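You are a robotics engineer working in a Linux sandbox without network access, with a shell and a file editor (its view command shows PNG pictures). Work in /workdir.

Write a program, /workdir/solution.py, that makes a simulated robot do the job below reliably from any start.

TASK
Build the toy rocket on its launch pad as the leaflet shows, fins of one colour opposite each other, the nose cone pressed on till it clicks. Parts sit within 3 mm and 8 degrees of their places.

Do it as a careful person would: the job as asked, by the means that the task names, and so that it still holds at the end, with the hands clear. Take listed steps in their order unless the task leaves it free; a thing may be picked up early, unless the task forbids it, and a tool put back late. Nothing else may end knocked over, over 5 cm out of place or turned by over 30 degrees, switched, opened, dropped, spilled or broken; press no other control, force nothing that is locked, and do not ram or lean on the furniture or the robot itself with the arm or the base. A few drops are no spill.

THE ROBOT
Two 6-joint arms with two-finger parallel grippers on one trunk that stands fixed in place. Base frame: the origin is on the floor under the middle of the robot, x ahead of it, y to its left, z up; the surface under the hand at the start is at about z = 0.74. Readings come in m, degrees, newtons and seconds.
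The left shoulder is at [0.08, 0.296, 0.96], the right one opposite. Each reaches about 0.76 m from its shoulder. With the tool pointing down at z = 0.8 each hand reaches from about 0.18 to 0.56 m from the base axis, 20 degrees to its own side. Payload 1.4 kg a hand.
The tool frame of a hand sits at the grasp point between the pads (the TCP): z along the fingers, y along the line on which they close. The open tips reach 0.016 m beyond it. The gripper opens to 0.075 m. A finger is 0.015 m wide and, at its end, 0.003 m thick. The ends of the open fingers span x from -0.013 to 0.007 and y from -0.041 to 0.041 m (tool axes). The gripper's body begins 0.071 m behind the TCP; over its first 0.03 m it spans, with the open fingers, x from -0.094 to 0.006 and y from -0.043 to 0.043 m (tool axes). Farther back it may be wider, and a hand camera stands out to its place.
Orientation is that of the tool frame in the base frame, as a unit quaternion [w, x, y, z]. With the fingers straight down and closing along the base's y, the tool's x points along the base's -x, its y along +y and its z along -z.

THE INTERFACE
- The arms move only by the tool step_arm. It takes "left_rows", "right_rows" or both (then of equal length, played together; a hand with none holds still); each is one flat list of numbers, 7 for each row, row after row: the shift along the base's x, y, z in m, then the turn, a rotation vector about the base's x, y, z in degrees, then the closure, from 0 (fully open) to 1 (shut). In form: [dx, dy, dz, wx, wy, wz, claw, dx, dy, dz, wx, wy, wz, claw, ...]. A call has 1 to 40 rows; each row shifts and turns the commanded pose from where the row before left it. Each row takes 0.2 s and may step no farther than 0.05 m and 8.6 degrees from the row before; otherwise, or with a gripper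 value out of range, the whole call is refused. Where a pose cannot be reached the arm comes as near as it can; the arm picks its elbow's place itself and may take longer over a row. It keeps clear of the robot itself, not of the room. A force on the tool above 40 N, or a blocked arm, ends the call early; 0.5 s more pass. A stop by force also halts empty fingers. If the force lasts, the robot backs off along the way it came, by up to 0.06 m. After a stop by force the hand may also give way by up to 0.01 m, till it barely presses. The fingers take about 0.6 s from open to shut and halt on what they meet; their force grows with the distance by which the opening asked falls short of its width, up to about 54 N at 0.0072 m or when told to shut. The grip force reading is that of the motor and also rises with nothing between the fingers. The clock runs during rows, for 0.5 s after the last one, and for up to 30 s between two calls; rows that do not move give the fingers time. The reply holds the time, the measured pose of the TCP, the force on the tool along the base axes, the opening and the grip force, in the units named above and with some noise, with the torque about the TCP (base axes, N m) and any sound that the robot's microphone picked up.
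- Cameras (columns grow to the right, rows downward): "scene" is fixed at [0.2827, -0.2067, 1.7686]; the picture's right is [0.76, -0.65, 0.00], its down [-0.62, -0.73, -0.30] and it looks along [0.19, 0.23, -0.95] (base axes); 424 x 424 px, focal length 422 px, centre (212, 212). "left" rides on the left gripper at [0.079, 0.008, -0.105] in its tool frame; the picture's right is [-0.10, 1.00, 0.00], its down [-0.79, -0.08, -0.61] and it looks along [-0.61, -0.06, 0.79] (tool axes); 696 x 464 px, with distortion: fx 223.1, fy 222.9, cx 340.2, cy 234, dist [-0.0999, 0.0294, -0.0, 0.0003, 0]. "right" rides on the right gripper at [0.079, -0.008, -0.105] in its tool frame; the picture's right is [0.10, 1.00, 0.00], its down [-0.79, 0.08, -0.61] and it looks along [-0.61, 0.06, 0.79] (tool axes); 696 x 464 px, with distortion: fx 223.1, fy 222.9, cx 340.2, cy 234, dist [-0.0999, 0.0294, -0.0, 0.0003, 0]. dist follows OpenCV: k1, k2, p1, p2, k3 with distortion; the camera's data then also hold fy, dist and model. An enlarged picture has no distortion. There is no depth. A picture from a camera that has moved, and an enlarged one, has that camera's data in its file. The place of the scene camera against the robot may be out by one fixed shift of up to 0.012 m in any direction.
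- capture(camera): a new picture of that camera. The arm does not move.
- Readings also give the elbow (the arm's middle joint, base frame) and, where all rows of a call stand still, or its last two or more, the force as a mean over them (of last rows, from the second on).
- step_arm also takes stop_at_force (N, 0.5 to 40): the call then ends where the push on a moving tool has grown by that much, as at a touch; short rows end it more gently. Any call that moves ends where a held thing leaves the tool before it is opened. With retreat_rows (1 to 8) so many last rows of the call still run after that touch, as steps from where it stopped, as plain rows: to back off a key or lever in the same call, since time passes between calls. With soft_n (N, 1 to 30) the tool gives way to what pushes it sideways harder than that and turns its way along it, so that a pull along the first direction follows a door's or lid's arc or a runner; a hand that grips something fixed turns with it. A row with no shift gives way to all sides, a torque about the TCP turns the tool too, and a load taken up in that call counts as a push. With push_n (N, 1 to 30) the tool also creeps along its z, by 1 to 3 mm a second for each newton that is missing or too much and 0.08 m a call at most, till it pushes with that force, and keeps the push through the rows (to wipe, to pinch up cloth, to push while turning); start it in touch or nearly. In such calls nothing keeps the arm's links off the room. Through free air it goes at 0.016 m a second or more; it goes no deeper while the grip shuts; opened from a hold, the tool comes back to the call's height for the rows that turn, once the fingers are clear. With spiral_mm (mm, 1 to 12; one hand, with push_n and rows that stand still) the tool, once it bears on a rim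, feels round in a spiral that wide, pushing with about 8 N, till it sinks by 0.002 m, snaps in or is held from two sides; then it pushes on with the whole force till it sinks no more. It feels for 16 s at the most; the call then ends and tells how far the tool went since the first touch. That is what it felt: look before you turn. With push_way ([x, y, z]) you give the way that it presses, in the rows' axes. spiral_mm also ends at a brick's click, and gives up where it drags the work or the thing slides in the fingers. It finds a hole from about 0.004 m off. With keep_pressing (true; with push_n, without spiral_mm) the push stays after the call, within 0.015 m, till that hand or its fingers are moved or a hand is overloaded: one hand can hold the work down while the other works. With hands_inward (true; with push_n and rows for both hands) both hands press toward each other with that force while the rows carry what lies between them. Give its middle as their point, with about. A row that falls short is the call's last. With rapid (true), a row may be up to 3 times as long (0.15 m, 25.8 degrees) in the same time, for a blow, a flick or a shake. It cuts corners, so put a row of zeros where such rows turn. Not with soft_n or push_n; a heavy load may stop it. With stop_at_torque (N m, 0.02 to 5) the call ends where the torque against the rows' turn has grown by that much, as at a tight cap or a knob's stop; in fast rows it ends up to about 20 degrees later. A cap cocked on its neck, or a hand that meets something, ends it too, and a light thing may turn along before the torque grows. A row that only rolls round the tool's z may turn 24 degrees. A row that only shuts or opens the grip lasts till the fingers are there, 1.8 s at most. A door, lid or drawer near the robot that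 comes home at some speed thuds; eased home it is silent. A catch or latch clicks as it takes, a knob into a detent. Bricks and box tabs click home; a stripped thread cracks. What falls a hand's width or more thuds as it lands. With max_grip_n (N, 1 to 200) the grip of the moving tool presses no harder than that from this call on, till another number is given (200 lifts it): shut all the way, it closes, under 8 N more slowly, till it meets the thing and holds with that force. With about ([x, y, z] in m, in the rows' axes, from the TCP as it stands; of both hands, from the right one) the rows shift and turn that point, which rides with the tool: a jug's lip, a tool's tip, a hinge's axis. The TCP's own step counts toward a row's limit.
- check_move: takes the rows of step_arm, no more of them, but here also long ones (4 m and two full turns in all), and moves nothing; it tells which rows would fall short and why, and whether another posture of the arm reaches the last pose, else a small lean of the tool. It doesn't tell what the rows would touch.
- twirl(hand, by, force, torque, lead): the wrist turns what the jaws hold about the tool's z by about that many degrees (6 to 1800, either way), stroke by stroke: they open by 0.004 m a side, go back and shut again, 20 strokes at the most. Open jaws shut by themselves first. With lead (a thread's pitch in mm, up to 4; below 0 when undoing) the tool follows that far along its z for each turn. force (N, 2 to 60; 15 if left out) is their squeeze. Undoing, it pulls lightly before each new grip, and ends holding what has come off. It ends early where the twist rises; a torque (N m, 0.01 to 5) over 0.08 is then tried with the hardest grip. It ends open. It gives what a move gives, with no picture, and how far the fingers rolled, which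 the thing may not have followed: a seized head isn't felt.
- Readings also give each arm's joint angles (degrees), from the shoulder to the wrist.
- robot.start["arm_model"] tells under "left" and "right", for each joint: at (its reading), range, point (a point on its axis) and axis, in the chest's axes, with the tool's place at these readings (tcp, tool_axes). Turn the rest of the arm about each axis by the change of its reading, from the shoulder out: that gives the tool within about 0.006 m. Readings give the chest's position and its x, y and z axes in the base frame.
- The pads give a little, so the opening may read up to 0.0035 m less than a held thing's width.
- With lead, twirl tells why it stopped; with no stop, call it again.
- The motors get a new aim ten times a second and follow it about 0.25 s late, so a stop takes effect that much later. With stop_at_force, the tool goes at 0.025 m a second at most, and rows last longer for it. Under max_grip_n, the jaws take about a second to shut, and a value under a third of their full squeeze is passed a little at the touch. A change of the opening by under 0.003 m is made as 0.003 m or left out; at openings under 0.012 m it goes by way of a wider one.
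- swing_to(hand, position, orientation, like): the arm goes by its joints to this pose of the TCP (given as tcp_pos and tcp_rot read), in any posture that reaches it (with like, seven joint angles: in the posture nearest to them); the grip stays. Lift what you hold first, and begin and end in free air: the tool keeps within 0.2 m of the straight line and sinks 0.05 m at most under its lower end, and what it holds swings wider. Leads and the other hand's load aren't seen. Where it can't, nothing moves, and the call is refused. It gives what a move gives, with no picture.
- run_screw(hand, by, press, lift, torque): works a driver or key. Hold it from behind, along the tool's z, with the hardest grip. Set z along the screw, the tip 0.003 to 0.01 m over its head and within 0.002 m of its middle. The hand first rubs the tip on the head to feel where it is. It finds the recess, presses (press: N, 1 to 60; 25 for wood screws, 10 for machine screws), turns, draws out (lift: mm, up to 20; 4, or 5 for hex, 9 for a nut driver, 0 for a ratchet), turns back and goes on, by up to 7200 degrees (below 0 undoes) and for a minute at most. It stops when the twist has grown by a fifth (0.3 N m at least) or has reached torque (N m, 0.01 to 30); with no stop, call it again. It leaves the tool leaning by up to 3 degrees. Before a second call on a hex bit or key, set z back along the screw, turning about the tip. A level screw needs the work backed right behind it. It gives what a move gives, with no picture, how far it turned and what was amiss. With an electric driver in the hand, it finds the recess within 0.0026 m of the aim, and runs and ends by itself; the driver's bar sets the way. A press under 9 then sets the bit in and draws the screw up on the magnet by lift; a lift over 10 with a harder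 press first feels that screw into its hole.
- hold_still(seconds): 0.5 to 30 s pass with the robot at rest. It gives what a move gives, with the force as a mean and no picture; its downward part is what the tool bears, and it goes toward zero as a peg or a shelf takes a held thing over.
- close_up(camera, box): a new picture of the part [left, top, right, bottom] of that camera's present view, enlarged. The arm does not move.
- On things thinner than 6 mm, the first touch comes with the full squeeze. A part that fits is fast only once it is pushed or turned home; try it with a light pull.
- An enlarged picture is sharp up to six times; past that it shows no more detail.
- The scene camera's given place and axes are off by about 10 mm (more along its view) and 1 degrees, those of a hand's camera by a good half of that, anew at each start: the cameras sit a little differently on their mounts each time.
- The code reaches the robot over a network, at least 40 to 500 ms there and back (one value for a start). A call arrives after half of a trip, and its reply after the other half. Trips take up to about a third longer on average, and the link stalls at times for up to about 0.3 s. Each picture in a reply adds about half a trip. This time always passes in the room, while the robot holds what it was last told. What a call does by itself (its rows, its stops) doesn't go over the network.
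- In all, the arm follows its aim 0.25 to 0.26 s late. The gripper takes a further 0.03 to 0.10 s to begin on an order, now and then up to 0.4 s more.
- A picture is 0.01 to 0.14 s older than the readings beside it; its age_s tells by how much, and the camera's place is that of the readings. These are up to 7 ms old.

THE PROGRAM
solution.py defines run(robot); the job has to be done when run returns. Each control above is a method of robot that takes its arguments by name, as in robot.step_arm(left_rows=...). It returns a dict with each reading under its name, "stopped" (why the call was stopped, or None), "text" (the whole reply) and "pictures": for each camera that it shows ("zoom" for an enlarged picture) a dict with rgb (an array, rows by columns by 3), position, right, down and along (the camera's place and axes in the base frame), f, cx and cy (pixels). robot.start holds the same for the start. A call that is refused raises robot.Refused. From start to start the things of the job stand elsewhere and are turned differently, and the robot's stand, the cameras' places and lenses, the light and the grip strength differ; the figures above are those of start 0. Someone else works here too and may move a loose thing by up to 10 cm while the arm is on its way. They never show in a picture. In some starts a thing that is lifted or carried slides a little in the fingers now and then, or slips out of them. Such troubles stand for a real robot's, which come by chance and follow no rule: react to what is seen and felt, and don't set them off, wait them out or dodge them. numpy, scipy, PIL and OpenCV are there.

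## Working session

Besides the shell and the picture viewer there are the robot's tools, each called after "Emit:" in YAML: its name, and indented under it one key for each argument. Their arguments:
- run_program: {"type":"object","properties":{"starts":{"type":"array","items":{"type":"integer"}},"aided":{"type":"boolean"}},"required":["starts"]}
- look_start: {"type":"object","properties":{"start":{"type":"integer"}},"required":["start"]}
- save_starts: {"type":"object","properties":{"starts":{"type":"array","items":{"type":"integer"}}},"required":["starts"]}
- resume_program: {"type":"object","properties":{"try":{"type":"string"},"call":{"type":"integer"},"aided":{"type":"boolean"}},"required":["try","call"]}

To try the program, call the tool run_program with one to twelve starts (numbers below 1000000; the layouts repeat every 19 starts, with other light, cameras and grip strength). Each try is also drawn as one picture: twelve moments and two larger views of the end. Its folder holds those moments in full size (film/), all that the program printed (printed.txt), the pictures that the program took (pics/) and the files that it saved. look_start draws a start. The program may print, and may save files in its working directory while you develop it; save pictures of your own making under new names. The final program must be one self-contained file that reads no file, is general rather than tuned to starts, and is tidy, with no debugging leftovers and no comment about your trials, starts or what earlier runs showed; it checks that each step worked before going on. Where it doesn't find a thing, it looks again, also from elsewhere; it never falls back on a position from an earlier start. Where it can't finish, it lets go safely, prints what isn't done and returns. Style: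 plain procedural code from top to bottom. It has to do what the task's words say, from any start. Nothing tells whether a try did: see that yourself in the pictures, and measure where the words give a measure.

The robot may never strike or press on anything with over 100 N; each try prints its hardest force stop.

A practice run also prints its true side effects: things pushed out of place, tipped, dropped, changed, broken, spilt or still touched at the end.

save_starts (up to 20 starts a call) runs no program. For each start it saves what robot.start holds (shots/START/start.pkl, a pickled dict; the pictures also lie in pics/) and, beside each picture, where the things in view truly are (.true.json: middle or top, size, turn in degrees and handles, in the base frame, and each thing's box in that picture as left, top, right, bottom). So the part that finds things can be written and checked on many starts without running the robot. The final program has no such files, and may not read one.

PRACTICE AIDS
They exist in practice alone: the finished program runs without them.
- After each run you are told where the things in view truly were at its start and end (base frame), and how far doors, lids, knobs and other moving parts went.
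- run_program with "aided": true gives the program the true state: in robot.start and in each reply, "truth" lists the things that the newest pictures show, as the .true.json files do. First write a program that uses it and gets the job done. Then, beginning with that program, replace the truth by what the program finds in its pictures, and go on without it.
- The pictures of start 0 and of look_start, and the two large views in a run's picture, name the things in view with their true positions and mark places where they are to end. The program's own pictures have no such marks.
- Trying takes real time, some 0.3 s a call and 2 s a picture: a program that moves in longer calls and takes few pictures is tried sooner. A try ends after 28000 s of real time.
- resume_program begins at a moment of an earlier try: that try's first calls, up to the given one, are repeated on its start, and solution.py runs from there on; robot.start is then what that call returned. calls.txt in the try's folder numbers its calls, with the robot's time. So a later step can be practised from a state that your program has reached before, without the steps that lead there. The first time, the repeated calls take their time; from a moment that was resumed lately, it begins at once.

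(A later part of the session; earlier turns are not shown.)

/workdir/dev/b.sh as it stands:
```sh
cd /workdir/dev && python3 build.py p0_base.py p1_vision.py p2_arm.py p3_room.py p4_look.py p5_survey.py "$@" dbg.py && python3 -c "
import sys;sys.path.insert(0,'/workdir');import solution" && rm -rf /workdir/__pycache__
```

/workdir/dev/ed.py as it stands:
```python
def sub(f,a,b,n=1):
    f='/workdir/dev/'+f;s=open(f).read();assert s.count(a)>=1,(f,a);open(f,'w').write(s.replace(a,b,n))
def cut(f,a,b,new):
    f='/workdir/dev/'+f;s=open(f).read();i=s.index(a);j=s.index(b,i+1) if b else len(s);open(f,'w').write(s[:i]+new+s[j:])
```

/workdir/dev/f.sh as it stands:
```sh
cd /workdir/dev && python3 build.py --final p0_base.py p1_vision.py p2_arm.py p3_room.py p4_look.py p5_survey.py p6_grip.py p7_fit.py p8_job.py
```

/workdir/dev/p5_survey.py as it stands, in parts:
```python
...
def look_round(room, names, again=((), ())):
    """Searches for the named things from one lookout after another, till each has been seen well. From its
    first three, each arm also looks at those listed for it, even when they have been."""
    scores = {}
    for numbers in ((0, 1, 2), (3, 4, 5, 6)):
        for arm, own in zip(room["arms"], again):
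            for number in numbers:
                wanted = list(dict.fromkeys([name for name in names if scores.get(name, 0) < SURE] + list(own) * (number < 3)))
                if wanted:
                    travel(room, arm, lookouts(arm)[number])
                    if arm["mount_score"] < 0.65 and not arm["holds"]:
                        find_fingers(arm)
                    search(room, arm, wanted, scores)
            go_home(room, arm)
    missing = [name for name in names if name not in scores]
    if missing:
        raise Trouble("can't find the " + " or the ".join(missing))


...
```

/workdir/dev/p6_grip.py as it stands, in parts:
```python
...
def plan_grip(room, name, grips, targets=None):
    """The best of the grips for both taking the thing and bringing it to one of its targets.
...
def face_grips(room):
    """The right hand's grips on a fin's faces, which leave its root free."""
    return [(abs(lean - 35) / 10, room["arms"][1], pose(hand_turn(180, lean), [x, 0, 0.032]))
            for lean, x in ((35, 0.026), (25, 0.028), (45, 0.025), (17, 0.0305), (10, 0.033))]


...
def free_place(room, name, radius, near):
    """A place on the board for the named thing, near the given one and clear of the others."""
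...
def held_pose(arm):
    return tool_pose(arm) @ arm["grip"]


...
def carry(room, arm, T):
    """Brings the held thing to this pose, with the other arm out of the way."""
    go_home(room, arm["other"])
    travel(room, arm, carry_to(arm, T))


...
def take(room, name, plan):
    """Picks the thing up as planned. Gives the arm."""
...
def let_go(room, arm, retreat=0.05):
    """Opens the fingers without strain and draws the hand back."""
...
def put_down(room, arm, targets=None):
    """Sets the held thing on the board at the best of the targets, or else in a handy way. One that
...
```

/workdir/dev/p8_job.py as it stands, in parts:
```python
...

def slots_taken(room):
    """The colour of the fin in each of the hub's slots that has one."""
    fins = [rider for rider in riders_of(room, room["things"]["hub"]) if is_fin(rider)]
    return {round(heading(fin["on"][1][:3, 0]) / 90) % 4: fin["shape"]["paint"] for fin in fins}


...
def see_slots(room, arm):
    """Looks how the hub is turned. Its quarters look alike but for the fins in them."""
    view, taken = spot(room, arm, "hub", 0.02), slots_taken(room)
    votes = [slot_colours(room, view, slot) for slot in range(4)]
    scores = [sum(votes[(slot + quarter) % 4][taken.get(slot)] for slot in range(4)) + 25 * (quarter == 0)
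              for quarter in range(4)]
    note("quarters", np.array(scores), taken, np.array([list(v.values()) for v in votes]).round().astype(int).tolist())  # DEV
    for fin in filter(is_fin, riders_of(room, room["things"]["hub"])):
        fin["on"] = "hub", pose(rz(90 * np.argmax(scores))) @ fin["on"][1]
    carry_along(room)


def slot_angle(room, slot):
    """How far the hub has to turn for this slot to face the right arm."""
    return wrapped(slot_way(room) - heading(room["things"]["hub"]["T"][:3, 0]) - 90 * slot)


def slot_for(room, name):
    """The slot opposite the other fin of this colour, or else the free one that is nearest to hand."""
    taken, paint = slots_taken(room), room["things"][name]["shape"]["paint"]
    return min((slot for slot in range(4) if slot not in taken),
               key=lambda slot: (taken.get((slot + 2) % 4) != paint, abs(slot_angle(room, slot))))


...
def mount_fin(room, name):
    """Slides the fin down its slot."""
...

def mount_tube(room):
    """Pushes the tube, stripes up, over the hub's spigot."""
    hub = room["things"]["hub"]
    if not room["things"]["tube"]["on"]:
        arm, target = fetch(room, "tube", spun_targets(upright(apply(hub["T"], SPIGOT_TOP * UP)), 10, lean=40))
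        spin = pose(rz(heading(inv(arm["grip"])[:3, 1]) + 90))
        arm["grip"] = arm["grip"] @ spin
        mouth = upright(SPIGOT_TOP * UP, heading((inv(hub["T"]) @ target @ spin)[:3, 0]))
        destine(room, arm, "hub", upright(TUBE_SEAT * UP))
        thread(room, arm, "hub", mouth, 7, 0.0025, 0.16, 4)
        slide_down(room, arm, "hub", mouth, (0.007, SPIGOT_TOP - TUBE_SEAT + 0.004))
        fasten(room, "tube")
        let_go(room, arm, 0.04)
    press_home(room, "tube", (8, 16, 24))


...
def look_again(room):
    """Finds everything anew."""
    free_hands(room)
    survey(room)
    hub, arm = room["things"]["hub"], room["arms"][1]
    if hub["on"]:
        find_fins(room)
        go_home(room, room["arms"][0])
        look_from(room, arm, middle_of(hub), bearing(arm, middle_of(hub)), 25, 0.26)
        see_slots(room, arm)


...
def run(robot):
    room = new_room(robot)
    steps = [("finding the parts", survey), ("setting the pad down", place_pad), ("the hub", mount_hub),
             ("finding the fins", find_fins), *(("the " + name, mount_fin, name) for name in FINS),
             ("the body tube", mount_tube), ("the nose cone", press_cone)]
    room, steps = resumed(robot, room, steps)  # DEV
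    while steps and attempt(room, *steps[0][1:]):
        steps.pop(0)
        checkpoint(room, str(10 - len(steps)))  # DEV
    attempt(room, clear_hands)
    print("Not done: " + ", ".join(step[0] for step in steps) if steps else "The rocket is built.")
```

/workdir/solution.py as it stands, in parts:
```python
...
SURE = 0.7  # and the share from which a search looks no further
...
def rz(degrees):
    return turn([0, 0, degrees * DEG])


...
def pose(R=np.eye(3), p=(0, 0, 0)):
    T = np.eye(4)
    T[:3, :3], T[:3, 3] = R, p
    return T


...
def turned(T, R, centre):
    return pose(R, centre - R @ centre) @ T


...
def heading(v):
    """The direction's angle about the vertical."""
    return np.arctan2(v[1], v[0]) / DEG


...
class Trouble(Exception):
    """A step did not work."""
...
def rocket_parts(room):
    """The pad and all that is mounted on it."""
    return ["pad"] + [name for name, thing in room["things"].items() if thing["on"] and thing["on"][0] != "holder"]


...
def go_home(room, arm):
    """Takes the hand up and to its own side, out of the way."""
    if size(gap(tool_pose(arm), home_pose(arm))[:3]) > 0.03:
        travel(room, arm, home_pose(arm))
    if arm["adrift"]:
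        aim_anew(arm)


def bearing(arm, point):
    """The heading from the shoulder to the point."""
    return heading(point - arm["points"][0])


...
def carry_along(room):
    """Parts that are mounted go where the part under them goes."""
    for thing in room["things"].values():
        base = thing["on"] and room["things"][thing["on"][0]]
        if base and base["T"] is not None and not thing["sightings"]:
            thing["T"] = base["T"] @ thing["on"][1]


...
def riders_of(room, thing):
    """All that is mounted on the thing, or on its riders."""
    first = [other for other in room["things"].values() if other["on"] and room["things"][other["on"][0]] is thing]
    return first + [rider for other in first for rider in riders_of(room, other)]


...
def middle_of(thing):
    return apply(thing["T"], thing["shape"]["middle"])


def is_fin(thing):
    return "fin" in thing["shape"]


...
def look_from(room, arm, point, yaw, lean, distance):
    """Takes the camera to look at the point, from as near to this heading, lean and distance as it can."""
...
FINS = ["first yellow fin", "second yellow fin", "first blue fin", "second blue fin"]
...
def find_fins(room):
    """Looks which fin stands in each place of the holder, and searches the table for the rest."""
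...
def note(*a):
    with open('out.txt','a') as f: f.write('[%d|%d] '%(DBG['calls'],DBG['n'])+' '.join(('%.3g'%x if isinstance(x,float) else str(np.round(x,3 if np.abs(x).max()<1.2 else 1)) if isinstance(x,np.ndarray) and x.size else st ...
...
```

```bash
cd /workdir/dev && cat > /tmp/e.py <<'EOF'
from ed import *
sub('p8_job.py','''    """Looks how the hub is turned. Its quarters look alike but for the fins in them."""''',
'''    """Looks how the hub is turned, as its quarters look alike but for their fins, and that these are still there."""''')
sub('p8_job.py','''        fin["on"] = "hub", pose(rz(90 * np.argmax(scores))) @ fin["on"][1]
    carry_along(room)
''','''        fin["on"] = "hub", pose(rz(90 * np.argmax(scores))) @ fin["on"][1]
        if votes[slot_of(fin)][None] > votes[slot_of(fin)][fin["shape"]["paint"]] + 60:
            fin.update(on=None, raised=0.0)
    carry_along(room)
    if len(slots_taken(room)) < len(taken):
        raise Trouble("a fin has left its slot")


def look_at_slots(room):
    hub, (left, right) = room["things"]["hub"], room["arms"]
    go_home(room, left)
    look_from(room, right, middle_of(hub), bearing(right, middle_of(hub)), 25, 0.26)
    see_slots(room, right)
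''')
sub('p8_job.py','''def slots_taken(room):''','''def slot_of(fin):
    return round(heading(fin["on"][1][:3, 0]) / 90) % 4


def slots_taken(room):''')
sub('p8_job.py','''    fins = [rider for rider in riders_of(room, room["things"]["hub"]) if is_fin(rider)]
    return {round(heading(fin["on"][1][:3, 0]) / 90) % 4: fin["shape"]["paint"] for fin in fins}
''','''    return {slot_of(fin): fin["shape"]["paint"] for fin in filter(is_fin, riders_of(room, room["things"]["hub"]))}
''')
sub('p8_job.py','''    """The slot opposite the other fin of this colour, or else the free one that is nearest to hand."""''',
'''    """The slot opposite the other fin of this colour, or else the nearest one of a free pair."""''')
sub('p8_job.py','''               key=lambda slot: (taken.get((slot + 2) % 4) != paint, abs(slot_angle(room, slot))))''',
'''               key=lambda slot: (taken.get((slot + 2) % 4) != paint, (slot + 2) % 4 in taken, abs(slot_angle(room, slot))))''')
sub('p8_job.py','''def mount_tube(room):''','''def fins_out(room):
    return [name for name in FINS if name not in rocket_parts(room)]


def check_fins(room):
    """Makes sure of all four fins before the tube shuts their slots."""
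    for name in fins_out(room):
        mount_fin(room, name)
    look_at_slots(room)


def mount_tube(room):''')
sub('p8_job.py','''    hub, arm = room["things"]["hub"], room["arms"][1]
    if hub["on"]:
        find_fins(room)
        go_home(room, room["arms"][0])
        look_from(room, arm, middle_of(hub), bearing(arm, middle_of(hub)), 25, 0.26)
        see_slots(room, arm)
''','''    if room["things"]["hub"]["on"]:
        find_fins(room)
        look_at_slots(room)
''')
sub('p8_job.py','''             ("the body tube", mount_tube),''','''             ("checking the fins", check_fins), ("the body tube", mount_tube),''')
sub('p8_job.py','str(10 - len(steps))','str(11 - len(steps))')
sub('p8_job.py','''    print("Not done: " + ", ".join(step[0] for step in steps) if steps else "The rocket is built.")''',
'''    undone = [step[0] for step in steps] or ["the " + name for name in fins_out(room)]
    print("Not done: " + ", ".join(undone) if undone else "The rocket is built.")''')
EOF
PYTHONPATH=. python3 /tmp/e.py && sed -i "s/^RESUME=.*/RESUME=('032_start225',8)/" dbg.py && sh b.sh p6_grip.py p7_fit.py p8_job.py && sed -i "s/^RESUME=.*/RESUME=None/" dbg.py && grep -n "^RESUME" ../solution.py dbg.py
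```

```text
../solution.py:2376:RESUME=('032_start225',8)
dbg.py:72:RESUME=None
```

Emit:
resume_program:
  try: "032_start225"
  call: 437

```text
start 225: the program ran to its end; ended at 973 s after 89 calls; force stops 0; side effects: none; picture: runs/034_start225/film.png
truly, at the start (base frame, m): launch pad middle [0.424, 0.061, 0.791], turned 98.0 degrees; fin hub middle [0.219, 0.002, 0.782], turned 67.0 degrees; yellow rocket fin middle [0.314, -0.12, 0.775], turned 174.0 degrees; blue rocket fin middle [0.31, -0.156, 0.775], turned 174.0 degrees; yellow rocket fin middle [0.307, -0.192, 0.775], turned 174.0 degrees; blue rocket fin middle [0.303, -0.228, 0.775], turned 174.0 degrees; rocket body tube middle [0.314, 0.267, 0.796], turned 6.0 degrees; nose cone middle [0.414, 0.211, 0.769], turned 61.0 degrees; fin holder middle [0.307, -0.174, 0.756], turned -96.0 degrees; green project board middle [0.315, 0.016, 0.744], turned -96.0 degrees; rocket leaflet middle [0.675, -0.129, 0.873], turned -108.0 degrees
truly, at the end (base frame, m): launch pad middle [0.383, 0.03, 0.791], turned 171.0 degrees; fin hub middle [0.389, -0.655, 0.759], turned -94.0 degrees; yellow rocket fin middle [0.375, 0.113, 0.752], turned 28.0 degrees; blue rocket fin middle [0.228, -0.014, 0.752], turned -56.0 degrees; yellow rocket fin middle [0.332, -0.048, 0.752], turned -71.0 degrees; blue rocket fin middle [0.363, 0.001, 0.785], turned -129.0 degrees; rocket body tube middle [0.314, 0.267, 0.796], turned 6.0 degrees; nose cone middle [0.414, 0.211, 0.769], turned 61.0 degrees; fin holder middle [0.307, -0.169, 0.756], turned -95.0 degrees; green project board middle [0.315, 0.017, 0.744], turned -96.0 degrees
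Trouble: the hub is not where it was
Trouble: the hub is not where it was
Trouble: the hub is not where it was
Trouble: the hub is not where it was
Trouble: the hub is not where it was
Trouble: the hub is not where it was
Trouble: the hub is not where it was
Not done: checking the fins, the body tube, the nose cone
```

```bash
cd /workdir/dev && cat > x_steal.py <<'EOF'
_check_fins=check_fins
def check_fins(room):
    if not room.get('stolen'):
        room['stolen']=True
        name=FINS[3];fin=room['things'][name];keep=fin['on'],fin['raised']
        arm=take(room,name,plan_grip(room,name,face_grips(room)))
        k=int(abs(room['things']['pad']['T'][0,0])*1000)%3
        site=free_place(room,name,0.04,(0.36,-0.1))
        if k==0:put_down(room,arm)
        else:
            if k==2:site=middle_of(room['things']['holder'])*[1,1,0]+[0,0.005,room['floor']+0.005]
            carry(room,arm,pose(held_pose(arm)[:3,:3],site+[0.015,0.015,0.03]));let_go(room,arm)
        fin.update(on=keep[0],raised=keep[1],sightings=[]);carry_along(room);note('STOLEN',k)
    return _check_fins(room)
EOF
sh b.sh p6_grip.py p7_fit.py p8_job.py x_steal.py && grep -n "^RESUME" ../solution.py
```

```text
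2392:RESUME=None
```

Emit:
run_program:
  starts: [315,316,317,318]

```text
start 315: the program ran to its end; ended at 1058 s after 512 calls; force stops 0; side effects: none; picture: runs/035_start315/film.png
truly, at the start (base frame, m): launch pad middle [0.406, 0.026, 0.791], turned 126.0 degrees; fin hub middle [0.242, 0.083, 0.782], turned -116.0 degrees; yellow rocket fin middle [0.353, -0.141, 0.775], turned 179.0 degrees; blue rocket fin middle [0.352, -0.177, 0.775], turned 179.0 degrees; yellow rocket fin middle [0.352, -0.213, 0.775], turned 179.0 degrees; blue rocket fin middle [0.351, -0.249, 0.775], turned 179.0 degrees; rocket body tube middle [0.346, 0.18, 0.796], turned 166.0 degrees; nose cone middle [0.454, 0.177, 0.769], turned 137.0 degrees; fin holder middle [0.35, -0.195, 0.756], turned -91.0 degrees; green project board middle [0.342, -0.005, 0.744], turned -91.0 degrees; rocket leaflet middle [0.674, 0.07, 0.873], turned -109.0 degrees
truly, at the end (base frame, m): launch pad middle [0.406, 0.027, 0.791], turned 125.0 degrees; fin hub middle [0.406, 0.027, 0.796], turned -141.0 degrees; yellow rocket fin middle [0.382, 0.056, 0.789], turned 129.0 degrees; blue rocket fin middle [0.436, 0.051, 0.789], turned 39.0 degrees; yellow rocket fin middle [0.43, -0.003, 0.789], turned -51.0 degrees; blue rocket fin middle [0.376, 0.003, 0.789], turned -141.0 degrees; rocket body tube middle [0.406, 0.027, 0.86], turned 154.0 degrees; nose cone middle [0.406, 0.027, 0.929], turned 149.0 degrees; fin holder middle [0.35, -0.192, 0.756], turned -90.0 degrees
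Trouble: a fin has left its slot
The rocket is built.

start 316: the program ran to its end; ended at 1094 s after 564 calls; force stops 0; side effects: none; picture: runs/035_start316/film.png
truly, at the start (base frame, m): launch pad middle [0.576, 0.037, 0.791], turned -13.0 degrees; fin hub middle [0.403, -0.001, 0.782], turned 102.0 degrees; yellow rocket fin middle [0.441, -0.127, 0.775], turned 179.0 degrees; blue rocket fin middle [0.44, -0.163, 0.775], turned 179.0 degrees; yellow rocket fin middle [0.439, -0.199, 0.775], turned 179.0 degrees; blue rocket fin middle [0.439, -0.235, 0.775], turned 179.0 degrees; rocket body tube middle [0.361, 0.272, 0.796], turned 116.0 degrees; nose cone middle [0.538, 0.31, 0.769], turned 72.0 degrees; fin holder middle [0.438, -0.181, 0.756], turned -91.0 degrees; green project board middle [0.433, 0.009, 0.744], turned -91.0 degrees
truly, at the end (base frame, m): launch pad middle [0.383, 0.129, 0.791], turned -11.0 degrees; fin hub middle [0.383, 0.128, 0.796], turned 51.0 degrees; yellow rocket fin middle [0.353, 0.152, 0.789], turned 141.0 degrees; blue rocket fin middle [0.407, 0.157, 0.789], turned 50.0 degrees; yellow rocket fin middle [0.412, 0.104, 0.789], turned -40.0 degrees; blue rocket fin middle [0.359, 0.098, 0.789], turned -129.0 degrees; rocket body tube middle [0.383, 0.128, 0.86], turned 98.0 degrees; nose cone middle [0.383, 0.128, 0.929], turned -129.0 degrees; fin holder middle [0.437, -0.179, 0.756], turned -90.0 degrees
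Trouble: a fin has left its slot
The rocket is built.

start 317: the program ran to its end; ended at 997 s after 542 calls; force stops 0; side effects: none; picture: runs/035_start317/film.png
truly, at the start (base frame, m): launch pad middle [0.488, -0.101, 0.791], turned 65.0 degrees; fin hub middle [0.304, 0.128, 0.782], turned -111.0 degrees; yellow rocket fin middle [0.357, -0.151, 0.775], turned -180.0 degrees; blue rocket fin middle [0.357, -0.187, 0.775], turned -180.0 degrees; yellow rocket fin middle [0.357, -0.223, 0.775], turned -180.0 degrees; blue rocket fin middle [0.357, -0.259, 0.775], turned -180.0 degrees; rocket body tube middle [0.471, 0.209, 0.796], turned -56.0 degrees; nose cone middle [0.581, 0.039, 0.76], turned -139.0 degrees; fin holder middle [0.355, -0.205, 0.756], turned -90.0 degrees; green project board middle [0.345, -0.015, 0.744], turned -90.0 degrees; rocket leaflet middle [0.716, -0.111, 0.873], turned -84.0 degrees
truly, at the end (base frame, m): launch pad middle [0.394, 0.032, 0.791], turned 87.0 degrees; fin hub middle [0.395, 0.032, 0.796], turned -49.0 degrees; yellow rocket fin middle [0.42, 0.004, 0.789], turned -49.0 degrees; blue rocket fin middle [0.423, 0.057, 0.789], turned 41.0 degrees; yellow rocket fin middle [0.37, 0.061, 0.789], turned 130.0 degrees; blue rocket fin middle [0.366, 0.007, 0.789], turned -139.0 degrees; rocket body tube middle [0.394, 0.033, 0.86], turned -81.0 degrees; nose cone middle [0.394, 0.033, 0.929], turned 49.0 degrees; fin holder middle [0.355, -0.205, 0.756], turned -90.0 degrees; green project board middle [0.345, -0.015, 0.744], turned -90.0 degrees
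Trouble: a fin has left its slot
The rocket is built.

start 318: the program ran to its end; ended at 1231 s after 564 calls; force stops 0; side effects: none; picture: runs/035_start318/film.png
truly, at the start (base frame, m): launch pad middle [0.525, 0.037, 0.791], turned -162.0 degrees; fin hub middle [0.375, 0.024, 0.782], turned 163.0 degrees; yellow rocket fin middle [0.414, -0.225, 0.775], turned -178.0 degrees; blue rocket fin middle [0.415, -0.261, 0.775], turned -178.0 degrees; yellow rocket fin middle [0.417, -0.297, 0.775], turned -178.0 degrees; blue rocket fin middle [0.418, -0.333, 0.775], turned -178.0 degrees; rocket body tube middle [0.443, 0.211, 0.796], turned -151.0 degrees; nose cone middle [0.314, 0.119, 0.769], turned 25.0 degrees; fin holder middle [0.414, -0.279, 0.756], turned -88.0 degrees; green project board middle [0.398, -0.09, 0.744], turned -88.0 degrees
truly, at the end (base frame, m): launch pad middle [0.435, 0.106, 0.791], turned -159.0 degrees; fin hub middle [0.435, 0.106, 0.796], turned -135.0 degrees; yellow rocket fin middle [0.462, 0.079, 0.789], turned -45.0 degrees; blue rocket fin middle [0.462, 0.133, 0.789], turned 45.0 degrees; yellow rocket fin middle [0.407, 0.132, 0.789], turned 135.0 degrees; blue rocket fin middle [0.408, 0.079, 0.789], turned -135.0 degrees; rocket body tube middle [0.435, 0.105, 0.86], turned -167.0 degrees; nose cone middle [0.435, 0.105, 0.929], turned 110.0 degrees; fin holder middle [0.414, -0.279, 0.756], turned -88.0 degrees; green project board middle [0.398, -0.09, 0.744], turned -88.0 degrees
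Trouble: the left arm was stopped in row 10 (left hand): the held thing left the tool; the commanded pose is now the measured one
Trouble: a fin has left its slot
The rocket is built.
```

```bash
cd /workdir/dev && grep -h "STOLEN\|size up\|hand over\|give way" /workdir/runs/035*/out.txt | cut -c1-130; sh f.sh && cd /workdir && wc solution.py && grep -n "DEV\|note(\|shown(\|versus\|checkpoint\|pickle\|open(\|RESUME\|resumed" solution.py; awk 'length>125{print FILENAME": "FNR": "length}' solution.py; python3 - <<'EOF'
import ast,re,collections
src=open('/workdir/solution.py').read();tree=ast.parse(src)
print('3+ blank lines:',len(re.findall(r'\n\n\n\n',src)))
names=collections.Counter(n.id for n in ast.walk(tree) if isinstance(n,ast.Name) and isinstance(n.ctx,ast.Load))
for n in tree.body:
    if isinstance(n,ast.FunctionDef):
        if not names[n.name] and n.name!='run':print('unused function',n.name)
        st={x.id for x in ast.walk(n) if isinstance(x,ast.Name) and isinstance(x.ctx,ast.Store)}|{a.arg for a in n.args.args}
        ld={x.id for x in ast.walk(n) if isinstance(x,ast.Name) and isinstance(x.ctx,ast.Load)}
        if st-ld-{'_'}:print('unused in',n.name,st-ld-{'_'})
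    elif isinstance(n,ast.Assign):
        for x in ast.walk(n):
            if isinstance(x,ast.Name) and isinstance(x.ctx,ast.Store) and not names[x.id]:print('unused const',x.id)
import builtins,symtable,importlib.util
spec=importlib.util.spec_from_file_location('s','/workdir/solution.py');m=importlib.util.module_from_spec(spec);spec.loader.exec_module(m)
def walk(t):
    for s in t.get_symbols():
        if s.is_global() and s.is_referenced() and not hasattr(m,s.get_name()) and not hasattr(builtins,s.get_name()):print('undefined',t.get_name(),s.get_name())
    for c in t.get_children():walk(c)
walk(symtable.symtable(src,'s','exec'))
d=collections.Counter(n.name for n in tree.body if isinstance(n,ast.FunctionDef));print('dups',[k for k,v in d.items() if v>1])
EOF
rm -rf /workdir/__pycache__; sed -n 1,45p solution.py; grep -n "#" solution.py | grep -v "# ------" | cut -c1-150
```

```text
[328|114] STOLEN 0
[355|126] size up second blue fin 0.627 [ 0.434 -0.173  0.77 ] 1.1 -167 [-7.   6.3  9.6  0.4 -0.8  0.5]
[348|117] STOLEN 0
[375|129] size up second blue fin 0.744 [ 0.339 -0.161  0.768] 1.89 -150 [-6.5  7.4  5.7 -0.9  0.6  1.1]
[349|119] STOLEN 0
[376|131] size up second blue fin 0.691 [ 0.44  -0.17   0.769] 0.373 -165 [-7.1  8.9  8.9 -0.4 -0.8  0.1]
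[382|128] STOLEN 0
[409|140] size up second blue fin 0.758 [ 0.368 -0.132  0.766] 1.81 -150 [-4.9  4.6  4.8 -1.2  0.7 -0.8]
  2257  14203 107123 solution.py
solution.py: 1233: 127
3+ blank lines: 0
undefined top y
dups []
"""Builds the toy rocket on its launch pad, in the leaflet's order.

The hand cameras find each part by fitting its shape to their pictures. The same sightings calibrate the arms.
One hand brings a part to its seat while the other hand's camera watches the joint. Each step is checked in a
picture; after a trouble everything is looked at anew and the step is tried again.

Poses are 4 x 4 matrices, lengths are in metres and angles in degrees (joint angles in radians). The state is
kept in dicts: the room holds the two arms and the things, a thing has a shape and a pose "T", and a view is a
picture with its camera's pose.
"""
from functools import lru_cache

import cv2
import numpy as np
from scipy.interpolate import PchipInterpolator
from scipy.spatial import ConvexHull
from scipy.spatial.distance import cdist
from scipy.spatial.transform import Rotation

MM = 0.001
DEG = np.pi / 180
UP = np.array([0.0, 0.0, 1.0])
BOARD = 0.749  # about the height of the project board; the calibration refines it
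GOOD = 0.5  # the share of a shape's edges that a picture must show
SURE = 0.7  # and the share from which a search looks no further


# ---------------------------------------------------------------- poses

def unit(v):
    v = np.asarray(v, float)
    return v / np.maximum(np.linalg.norm(v, axis=-1, keepdims=True), 1e-12)


def size(v):
    return float(np.linalg.norm(v))


def turn(vector):
    """Rotation matrix of a rotation vector."""
    return cv2.Rodrigues(np.array(vector, float))[0]


def turn_vector(R):
    return Rotation.from_matrix(R).as_rotvec()
23:BOARD = 0.749  # about the height of the project board; the calibration refines it
24:GOOD = 0.5  # the share of a shape's edges that a picture must show
25:SURE = 0.7  # and the share from which a search looks no further
120:# A shape is a set of convex solids and of points along its edges. An edge point holds its place,
121:# its direction, the paint that borders it and the side on which that paint lies.
185:    flange, barrel, spigot, bore = 24.1, 16.13, 14.46, 9.8  # radii
186:    foot, shoulder, top = 3.53, 49.7, 65.45  # heights
187:    bed, lip, face = 16.1, 19.77, 21.93  # how far a slot's walls are from the axis
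188:    neck, inner, outer = 2.43, 4.41, 6.27  # and how far from the slot's middle
306:# A paint's hue fades in, is sure, and fades out between the first four values; the last two do so for saturation.
310:          "gloss": (-30, -18, 14, 22, 0.22, 0.40)}  # gloss: the cone's red, which mirrors the room at its rim
510:STIFFNESS = np.array([80, 80, 80, 10, 10, 10.0])  # N m per radian
511:SLACK = np.array([0.45, 1.05, 1.0, 1.0, 0.65, 0.6]) * DEG  # how far friction makes a joint trail its aim
512:BACKLASH = np.array([0.12, 0.04, 0.03, 0.04, 0.07, 0.03]) * DEG  # how far its reading runs ahead of it
1330:# A grip is the tool's pose in the axes of the thing. Grips are offered as (cost, arm, grip), and the places
1331:# where a thing may end by a function of the arm and the grip that gives (cost, pose of the thing).
1900:PAD_TOP, POST_TOP = 0.0142, 0.085  # over the pad's foot
1901:FLANGE_TOP, RAIL_TOP, TUBE_SEAT, SPIGOT_TOP = 0.0035, 0.0497, 0.0505, 0.0655  # over the hub's foot
1902:CONE_SEAT, TUBE_TOP = 0.0825, 0.094  # over the tube's foot
```

```bash
cd /workdir/dev && sed -n 1233p ../solution.py && cat > /tmp/e.py <<'EOF'
from ed import *
sub('p5_survey.py','''                wanted = list(dict.fromkeys([name for name in names if scores.get(name, 0) < SURE] + list(own) * (number < 3)))
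''','''                unsure = [name for name in names if scores.get(name, 0) < SURE]
                wanted = list(dict.fromkeys(unsure + list(own) * (number < 3)))
''')
EOF
PYTHONPATH=. python3 /tmp/e.py && sh f.sh && cd /workdir && awk 'length>125{print FNR": "length}' solution.py; python3 -B -c "import solution" && md5sum solution.py && cp solution.py dev/final_a.py
```

```text
                wanted = list(dict.fromkeys([name for name in names if scores.get(name, 0) < SURE] + list(own) * (number < 3)))
942060541018e7eea1e5cedbf3e1d9cf  solution.py
```

Emit:
run_program:
  starts: [5004,5005,5006,5007,5008,5009,5010,5011,5012,5013,5014,5015]

```text
start 5004: the program ran to its end; ended at 736 s after 383 calls; force stops 0; side effects: none; picture: runs/036_start5004/film.png
truly, at the start (base frame, m): launch pad middle [0.399, 0.008, 0.791], turned -145.0 degrees; fin hub middle [0.274, -0.096, 0.782], turned -24.0 degrees; yellow rocket fin middle [0.359, -0.201, 0.775], turned -178.0 degrees; blue rocket fin middle [0.36, -0.237, 0.775], turned -178.0 degrees; yellow rocket fin middle [0.362, -0.273, 0.775], turned -178.0 degrees; blue rocket fin middle [0.363, -0.309, 0.775], turned -178.0 degrees; rocket body tube middle [0.468, 0.147, 0.796], turned 137.0 degrees; nose cone middle [0.275, 0.216, 0.769], turned 68.0 degrees; fin holder middle [0.359, -0.255, 0.756], turned -88.0 degrees; green project board middle [0.343, -0.066, 0.744], turned -88.0 degrees
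truly, at the end (base frame, m): launch pad middle [0.399, 0.008, 0.791], turned -145.0 degrees; fin hub middle [0.399, 0.008, 0.796], turned -137.0 degrees; yellow rocket fin middle [0.373, 0.036, 0.789], turned 133.0 degrees; blue rocket fin middle [0.427, 0.034, 0.789], turned 43.0 degrees; yellow rocket fin middle [0.425, -0.02, 0.789], turned -47.0 degrees; blue rocket fin middle [0.371, -0.017, 0.789], turned -137.0 degrees; rocket body tube middle [0.399, 0.008, 0.86], turned 114.0 degrees; nose cone middle [0.399, 0.008, 0.929], turned 135.0 degrees; fin holder middle [0.359, -0.255, 0.756], turned -88.0 degrees; green project board middle [0.343, -0.066, 0.744], turned -88.0 degrees
The rocket is built.

start 5005: the program ran to its end; ended at 915 s after 480 calls; force stops 0; side effects: none; picture: runs/036_start5005/film.png
truly, at the start (base frame, m): launch pad middle [0.393, 0.15, 0.791], turned -105.0 degrees; fin hub middle [0.279, 0.159, 0.782], turned -67.0 degrees; yellow rocket fin middle [0.351, -0.04, 0.775], turned -178.0 degrees; blue rocket fin middle [0.352, -0.076, 0.775], turned -178.0 degrees; yellow rocket fin middle [0.353, -0.112, 0.775], turned -178.0 degrees; blue rocket fin middle [0.354, -0.148, 0.775], turned -178.0 degrees; rocket body tube middle [0.364, 0.492, 0.761], turned -4.0 degrees; nose cone middle [0.283, -0.029, 0.769], turned 21.0 degrees; fin holder middle [0.351, -0.094, 0.756], turned -88.0 degrees; green project board middle [0.335, 0.095, 0.744], turned -88.0 degrees
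truly, at the end (base frame, m): launch pad middle [0.398, 0.073, 0.791], turned -118.0 degrees; fin hub middle [0.398, 0.074, 0.796], turned 46.0 degrees; yellow rocket fin middle [0.425, 0.048, 0.789], turned -44.0 degrees; blue rocket fin middle [0.424, 0.101, 0.789], turned 46.0 degrees; yellow rocket fin middle [0.37, 0.1, 0.789], turned 136.0 degrees; blue rocket fin middle [0.372, 0.046, 0.789], turned -133.0 degrees; rocket body tube middle [0.398, 0.074, 0.86], turned -87.0 degrees; nose cone middle [0.398, 0.074, 0.929], turned 69.0 degrees; fin holder middle [0.347, -0.095, 0.756], turned -85.0 degrees; green project board middle [0.336, 0.095, 0.744], turned -88.0 degrees
Trouble: the left arm was stopped in row 8 (left hand): the held thing left the tool; the commanded pose is now the measured one
The rocket is built.

start 5006: the program ran to its end; ended at 1027 s after 495 calls; force stops 0; side effects: none; picture: runs/036_start5006/film.png
truly, at the start (base frame, m): launch pad middle [0.488, 0.15, 0.791], turned 74.0 degrees; fin hub middle [0.273, 0.139, 0.782], turned 32.0 degrees; yellow rocket fin middle [0.359, -0.047, 0.775], turned 180.0 degrees; blue rocket fin middle [0.359, -0.083, 0.775], turned 180.0 degrees; yellow rocket fin middle [0.359, -0.119, 0.775], turned 180.0 degrees; blue rocket fin middle [0.359, -0.155, 0.775], turned 180.0 degrees; rocket body tube middle [0.413, 0.491, 0.761], turned -3.0 degrees; nose cone middle [0.382, 0.232, 0.769], turned -55.0 degrees; fin holder middle [0.357, -0.101, 0.756], turned -90.0 degrees; green project board middle [0.347, 0.089, 0.744], turned -90.0 degrees
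truly, at the end (base frame, m): launch pad middle [0.396, 0.068, 0.791], turned 62.0 degrees; fin hub middle [0.396, 0.068, 0.796], turned 48.0 degrees; yellow rocket fin middle [0.424, 0.042, 0.789], turned -42.0 degrees; blue rocket fin middle [0.422, 0.097, 0.789], turned 48.0 degrees; yellow rocket fin middle [0.368, 0.094, 0.789], turned 138.0 degrees; blue rocket fin middle [0.371, 0.04, 0.789], turned -132.0 degrees; rocket body tube middle [0.396, 0.068, 0.86], turned 152.0 degrees; nose cone middle [0.396, 0.068, 0.929], turned -163.0 degrees; fin holder middle [0.357, -0.101, 0.756], turned -90.0 degrees; green project board middle [0.347, 0.089, 0.744], turned -90.0 degrees
The rocket is built.

start 5007: the program ran to its end; ended at 759 s after 436 calls; force stops 0; side effects: none; picture: runs/036_start5007/film.png
truly, at the start (base frame, m): launch pad middle [0.428, 0.167, 0.791], turned 128.0 degrees; fin hub middle [0.244, 0.107, 0.782], turned -68.0 degrees; yellow rocket fin middle [0.34, -0.084, 0.775], turned 177.0 degrees; blue rocket fin middle [0.338, -0.12, 0.775], turned 177.0 degrees; yellow rocket fin middle [0.336, -0.156, 0.775], turned 177.0 degrees; blue rocket fin middle [0.334, -0.192, 0.775], turned 177.0 degrees; rocket body tube middle [0.405, 0.327, 0.796], turned 119.0 degrees; nose cone middle [0.251, 0.277, 0.769], turned -9.0 degrees; fin holder middle [0.336, -0.138, 0.756], turned -93.0 degrees; green project board middle [0.337, 0.053, 0.744], turned -93.0 degrees; rocket leaflet middle [0.744, -0.023, 0.873], turned -103.0 degrees
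truly, at the end (base frame, m): launch pad middle [0.395, 0.043, 0.791], turned 115.0 degrees; fin hub middle [0.396, 0.042, 0.796], turned -45.0 degrees; yellow rocket fin middle [0.423, 0.015, 0.789], turned -45.0 degrees; blue rocket fin middle [0.423, 0.07, 0.789], turned 46.0 degrees; yellow rocket fin middle [0.369, 0.069, 0.789], turned 135.0 degrees; blue rocket fin middle [0.369, 0.016, 0.789], turned -135.0 degrees; rocket body tube middle [0.397, 0.042, 0.86], turned 76.0 degrees; nose cone middle [0.397, 0.042, 0.929], turned 120.0 degrees; fin holder middle [0.336, -0.133, 0.756], turned -95.0 degrees; green project board middle [0.337, 0.053, 0.744], turned -93.0 degrees
The rocket is built.

start 5008: the program ran to its end; ended at 927 s after 468 calls; force stops 0; side effects: none; picture: runs/036_start5008/film.png
truly, at the start (base frame, m): launch pad middle [0.406, 0.026, 0.791], turned 126.0 degrees; fin hub middle [0.242, 0.083, 0.782], turned -116.0 degrees; yellow rocket fin middle [0.353, -0.141, 0.775], turned 179.0 degrees; blue rocket fin middle [0.352, -0.177, 0.775], turned 179.0 degrees; yellow rocket fin middle [0.352, -0.213, 0.775], turned 179.0 degrees; blue rocket fin middle [0.351, -0.249, 0.775], turned 179.0 degrees; rocket body tube middle [0.346, 0.18, 0.796], turned 166.0 degrees; nose cone middle [0.454, 0.177, 0.769], turned 137.0 degrees; fin holder middle [0.35, -0.195, 0.756], turned -91.0 degrees; green project board middle [0.342, -0.005, 0.744], turned -91.0 degrees; rocket leaflet middle [0.674, 0.07, 0.873], turned -109.0 degrees
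truly, at the end (base frame, m): launch pad middle [0.406, 0.026, 0.791], turned 126.0 degrees; fin hub middle [0.407, 0.026, 0.796], turned -51.0 degrees; yellow rocket fin middle [0.431, -0.003, 0.789], turned -51.0 degrees; blue rocket fin middle [0.437, 0.05, 0.789], turned 39.0 degrees; yellow rocket fin middle [0.383, 0.056, 0.789], turned 129.0 degrees; blue rocket fin middle [0.377, 0.002, 0.789], turned -141.0 degrees; rocket body tube middle [0.407, 0.026, 0.86], turned 146.0 degrees; nose cone middle [0.407, 0.026, 0.929], turned 144.0 degrees; fin holder middle [0.351, -0.194, 0.756], turned -91.0 degrees
Trouble: the cone won't click
The rocket is built.

start 5009: the program ran to its end; ended at 1010 s after 494 calls; force stops 0; side effects: none; picture: runs/036_start5009/film.png
truly, at the start (base frame, m): launch pad middle [0.576, 0.037, 0.791], turned -13.0 degrees; fin hub middle [0.403, -0.001, 0.782], turned 102.0 degrees; yellow rocket fin middle [0.441, -0.127, 0.775], turned 179.0 degrees; blue rocket fin middle [0.44, -0.163, 0.775], turned 179.0 degrees; yellow rocket fin middle [0.44, -0.199, 0.775], turned 179.0 degrees; blue rocket fin middle [0.439, -0.235, 0.775], turned 179.0 degrees; rocket body tube middle [0.361, 0.272, 0.796], turned 116.0 degrees; nose cone middle [0.538, 0.31, 0.769], turned 72.0 degrees; fin holder middle [0.438, -0.181, 0.756], turned -91.0 degrees; green project board middle [0.433, 0.009, 0.744], turned -91.0 degrees
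truly, at the end (base frame, m): launch pad middle [0.39, 0.058, 0.791], turned -24.0 degrees; fin hub middle [0.391, 0.058, 0.796], turned -132.0 degrees; yellow rocket fin middle [0.419, 0.032, 0.789], turned -42.0 degrees; blue rocket fin middle [0.416, 0.086, 0.789], turned 48.0 degrees; yellow rocket fin middle [0.363, 0.083, 0.789], turned 138.0 degrees; blue rocket fin middle [0.366, 0.029, 0.789], turned -132.0 degrees; rocket body tube middle [0.391, 0.058, 0.86], turned 90.0 degrees; nose cone middle [0.391, 0.058, 0.929], turned -135.0 degrees; fin holder middle [0.438, -0.179, 0.756], turned -91.0 degrees
Trouble: the hub is not where it was
The rocket is built.

start 5010: the program ran to its end; ended at 901 s after 502 calls; force stops 0; side effects: none; picture: runs/036_start5010/film.png
truly, at the start (base frame, m): launch pad middle [0.488, -0.101, 0.791], turned 65.0 degrees; fin hub middle [0.304, 0.128, 0.782], turned -111.0 degrees; yellow rocket fin middle [0.357, -0.151, 0.775], turned -180.0 degrees; blue rocket fin middle [0.357, -0.187, 0.775], turned -180.0 degrees; yellow rocket fin middle [0.357, -0.223, 0.775], turned -180.0 degrees; blue rocket fin middle [0.357, -0.259, 0.775], turned -180.0 degrees; rocket body tube middle [0.471, 0.209, 0.796], turned -56.0 degrees; nose cone middle [0.581, 0.039, 0.76], turned -139.0 degrees; fin holder middle [0.355, -0.205, 0.756], turned -90.0 degrees; green project board middle [0.345, -0.015, 0.744], turned -90.0 degrees; rocket leaflet middle [0.716, -0.111, 0.873], turned -84.0 degrees
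truly, at the end (base frame, m): launch pad middle [0.401, 0.025, 0.791], turned 85.0 degrees; fin hub middle [0.401, 0.025, 0.796], turned 132.0 degrees; yellow rocket fin middle [0.376, 0.053, 0.789], turned 132.0 degrees; blue rocket fin middle [0.43, 0.05, 0.789], turned 42.0 degrees; yellow rocket fin middle [0.427, -0.003, 0.789], turned -48.0 degrees; blue rocket fin middle [0.373, -0.001, 0.789], turned -138.0 degrees; rocket body tube middle [0.401, 0.025, 0.86], turned -84.0 degrees; nose cone middle [0.401, 0.025, 0.929], turned 14.0 degrees; fin holder middle [0.354, -0.199, 0.756], turned -88.0 degrees; green project board middle [0.345, -0.015, 0.744], turned -90.0 degrees
Trouble: the right arm was stopped in row 8 (right hand): the held thing left the tool; the commanded pose is now the measured one
Trouble: the left arm was stopped in row 9 (left hand): the held thing left the tool; the commanded pose is now the measured one
The rocket is built.

start 5011: the program ran to its end; ended at 808 s after 428 calls; force stops 0; side effects: none; picture: runs/036_start5011/film.png
truly, at the start (base frame, m): launch pad middle [0.525, 0.037, 0.791], turned -162.0 degrees; fin hub middle [0.375, 0.024, 0.782], turned 163.0 degrees; yellow rocket fin middle [0.414, -0.225, 0.775], turned -178.0 degrees; blue rocket fin middle [0.415, -0.261, 0.775], turned -178.0 degrees; yellow rocket fin middle [0.417, -0.297, 0.775], turned -178.0 degrees; blue rocket fin middle [0.418, -0.333, 0.775], turned -178.0 degrees; rocket body tube middle [0.443, 0.211, 0.796], turned -151.0 degrees; nose cone middle [0.314, 0.119, 0.769], turned 25.0 degrees; green project board middle [0.398, -0.09, 0.744], turned -88.0 degrees; fin holder middle [0.414, -0.279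, 0.756], turned -88.0 degrees
truly, at the end (base frame, m): launch pad middle [0.368, -0.101, 0.791], turned -163.0 degrees; fin hub middle [0.368, -0.101, 0.796], turned 33.0 degrees; yellow rocket fin middle [0.347, -0.069, 0.789], turned 123.0 degrees; blue rocket fin middle [0.4, -0.08, 0.789], turned 33.0 degrees; yellow rocket fin middle [0.39, -0.132, 0.789], turned -57.0 degrees; blue rocket fin middle [0.337, -0.122, 0.789], turned -147.0 degrees; rocket body tube middle [0.369, -0.101, 0.86], turned 168.0 degrees; nose cone middle [0.369, -0.101, 0.929], turned 123.0 degrees; fin holder middle [0.414, -0.281, 0.756], turned -88.0 degrees; green project board middle [0.398, -0.09, 0.744], turned -88.0 degrees
The rocket is built.

start 5012: the program ran to its end; ended at 837 s after 469 calls; force stops 0; side effects: none; picture: runs/036_start5012/film.png
truly, at the start (base frame, m): launch pad middle [0.403, 0.027, 0.791], turned -134.0 degrees; fin hub middle [0.255, -0.043, 0.782], turned -78.0 degrees; yellow rocket fin middle [0.304, -0.133, 0.775], turned -178.0 degrees; blue rocket fin middle [0.305, -0.169, 0.775], turned -178.0 degrees; yellow rocket fin middle [0.306, -0.205, 0.775], turned -178.0 degrees; blue rocket fin middle [0.307, -0.241, 0.775], turned -178.0 degrees; rocket body tube middle [0.27, 0.263, 0.796], turned -142.0 degrees; nose cone middle [0.376, 0.252, 0.769], turned -149.0 degrees; fin holder middle [0.304, -0.187, 0.756], turned -88.0 degrees; green project board middle [0.289, 0.003, 0.744], turned -88.0 degrees; rocket leaflet middle [0.671, -0.03, 0.873], turned -108.0 degrees
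truly, at the end (base frame, m): launch pad middle [0.371, 0.042, 0.791], turned -135.0 degrees; fin hub middle [0.371, 0.043, 0.796], turned 46.0 degrees; yellow rocket fin middle [0.398, 0.016, 0.789], turned -44.0 degrees; blue rocket fin middle [0.397, 0.07, 0.789], turned 46.0 degrees; yellow rocket fin middle [0.344, 0.069, 0.789], turned 136.0 degrees; blue rocket fin middle [0.345, 0.015, 0.789], turned -134.0 degrees; rocket body tube middle [0.372, 0.042, 0.86], turned -164.0 degrees; nose cone middle [0.372, 0.042, 0.929], turned 145.0 degrees; fin holder middle [0.304, -0.185, 0.756], turned -89.0 degrees
The rocket is built.

start 5013: the program ran to its end; ended at 867 s after 456 calls; force stops 0; side effects: none; picture: runs/036_start5013/film.png
truly, at the start (base frame, m): launch pad middle [0.424, 0.061, 0.791], turned 98.0 degrees; fin hub middle [0.219, 0.002, 0.782], turned 67.0 degrees; yellow rocket fin middle [0.314, -0.12, 0.775], turned 174.0 degrees; blue rocket fin middle [0.31, -0.156, 0.775], turned 174.0 degrees; yellow rocket fin middle [0.307, -0.192, 0.775], turned 174.0 degrees; blue rocket fin middle [0.303, -0.228, 0.775], turned 174.0 degrees; rocket body tube middle [0.314, 0.267, 0.796], turned 6.0 degrees; nose cone middle [0.414, 0.211, 0.769], turned 61.0 degrees; green project board middle [0.315, 0.016, 0.744], turned -96.0 degrees; fin holder middle [0.307, -0.174, 0.756], turned -96.0 degrees; rocket leaflet middle [0.675, -0.129, 0.873], turned -108.0 degrees
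truly, at the end (base frame, m): launch pad middle [0.393, 0.033, 0.791], turned 102.0 degrees; fin hub middle [0.393, 0.032, 0.796], turned -45.0 degrees; yellow rocket fin middle [0.366, 0.059, 0.789], turned 135.0 degrees; blue rocket fin middle [0.42, 0.059, 0.789], turned 45.0 degrees; yellow rocket fin middle [0.42, 0.006, 0.789], turned -45.0 degrees; blue rocket fin middle [0.366, 0.006, 0.789], turned -135.0 degrees; rocket body tube middle [0.394, 0.032, 0.86], turned -22.0 degrees; nose cone middle [0.394, 0.032, 0.929], turned -173.0 degrees; fin holder middle [0.308, -0.167, 0.756], turned -95.0 degrees; green project board middle [0.315, 0.016, 0.744], turned -96.0 degrees
The rocket is built.

start 5014: the program ran to its end; ended at 840 s after 471 calls; force stops 0; side effects: none; picture: runs/036_start5014/film.png
truly, at the start (base frame, m): launch pad middle [0.559, -0.117, 0.791], turned 5.0 degrees; fin hub middle [0.429, -0.073, 0.782], turned 145.0 degrees; yellow rocket fin middle [0.416, -0.193, 0.775], turned -179.0 degrees; blue rocket fin middle [0.416, -0.229, 0.775], turned -179.0 degrees; yellow rocket fin middle [0.416, -0.265, 0.775], turned -179.0 degrees; blue rocket fin middle [0.417, -0.301, 0.775], turned -179.0 degrees; rocket body tube middle [0.496, 0.257, 0.796], turned -40.0 degrees; nose cone middle [0.387, 0.237, 0.769], turned -67.0 degrees; green project board middle [0.402, -0.057, 0.744], turned -89.0 degrees; fin holder middle [0.415, -0.247, 0.756], turned -89.0 degrees
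truly, at the end (base frame, m): launch pad middle [0.385, 0.058, 0.791], turned 34.0 degrees; fin hub middle [0.386, 0.058, 0.796], turned 46.0 degrees; yellow rocket fin middle [0.358, 0.084, 0.789], turned 136.0 degrees; blue rocket fin middle [0.412, 0.086, 0.789], turned 46.0 degrees; yellow rocket fin middle [0.413, 0.032, 0.789], turned -44.0 degrees; blue rocket fin middle [0.359, 0.031, 0.789], turned -134.0 degrees; rocket body tube middle [0.386, 0.058, 0.86], turned -73.0 degrees; nose cone middle [0.386, 0.058, 0.929], turned 119.0 degrees; fin holder middle [0.415, -0.248, 0.756], turned -89.0 degrees; green project board middle [0.402, -0.057, 0.744], turned -89.0 degrees
Trouble: the right arm was stopped in row 7 (right hand): the held thing left the tool; the commanded pose is now the measured one
The rocket is built.

start 5015: the program ran to its end; ended at 848 s after 445 calls; force stops 0; side effects: none; picture: runs/036_start5015/film.png
truly, at the start (base frame, m): launch pad middle [0.496, 0.049, 0.791], turned -9.0 degrees; fin hub middle [0.263, 0.055, 0.782], turned -91.0 degrees; yellow rocket fin middle [0.361, -0.123, 0.775], turned 178.0 degrees; blue rocket fin middle [0.36, -0.159, 0.775], turned 178.0 degrees; yellow rocket fin middle [0.359, -0.195, 0.775], turned 178.0 degrees; blue rocket fin middle [0.358, -0.231, 0.775], turned 178.0 degrees; rocket body tube middle [0.378, 0.209, 0.796], turned -160.0 degrees; nose cone middle [0.318, 0.298, 0.769], turned -94.0 degrees; fin holder middle [0.358, -0.177, 0.756], turned -92.0 degrees; green project board middle [0.354, 0.013, 0.744], turned -92.0 degrees; rocket leaflet middle [0.718, -0.11, 0.873], turned -94.0 degrees
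truly, at the end (base frame, m): launch pad middle [0.399, 0.044, 0.791], turned -10.0 degrees; fin hub middle [0.399, 0.043, 0.796], turned -45.0 degrees; yellow rocket fin middle [0.426, 0.017, 0.789], turned -45.0 degrees; blue rocket fin middle [0.426, 0.071, 0.789], turned 45.0 degrees; yellow rocket fin middle [0.372, 0.07, 0.789], turned 135.0 degrees; blue rocket fin middle [0.373, 0.016, 0.789], turned -135.0 degrees; rocket body tube middle [0.4, 0.043, 0.86], turned -179.0 degrees; nose cone middle [0.4, 0.043, 0.929], turned 104.0 degrees; fin holder middle [0.358, -0.175, 0.756], turned -91.0 degrees; green project board middle [0.354, 0.013, 0.744], turned -92.0 degrees
Trouble: the fingers have missed the hub
The rocket is built.
```

```bash
cd /workdir/runs && ls 036_start5008 036_start5008/film && python3 - <<'EOF'
import cv2,glob,numpy as np
T=[]
for d in sorted(glob.glob('036_start*')):
    f=sorted(glob.glob(d+'/pics/*_zoom.png'))[-1];im=cv2.resize(cv2.imread(f),(348,232),interpolation=cv2.INTER_AREA)
    cv2.putText(im,d[-4:],(5,20),0,.6,(0,255,255),2);T.append(im)
cv2.imwrite('/workdir/dev/a.png',np.vstack([np.hstack(T[i:i+4]) for i in (0,4,8)]))
EOF
```

```text
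036_start5008:
calls.txt
film
film.png
pics
printed.txt
solution.py

036_start5008/film:
00_0s.png
01_41s.png
02_65s.png
03_108s.png
04_164s.png
05_231s.png
06_288s.png
07_403s.png
08_564s.png
09_734s.png
10_814s.png
11_927s.png
```

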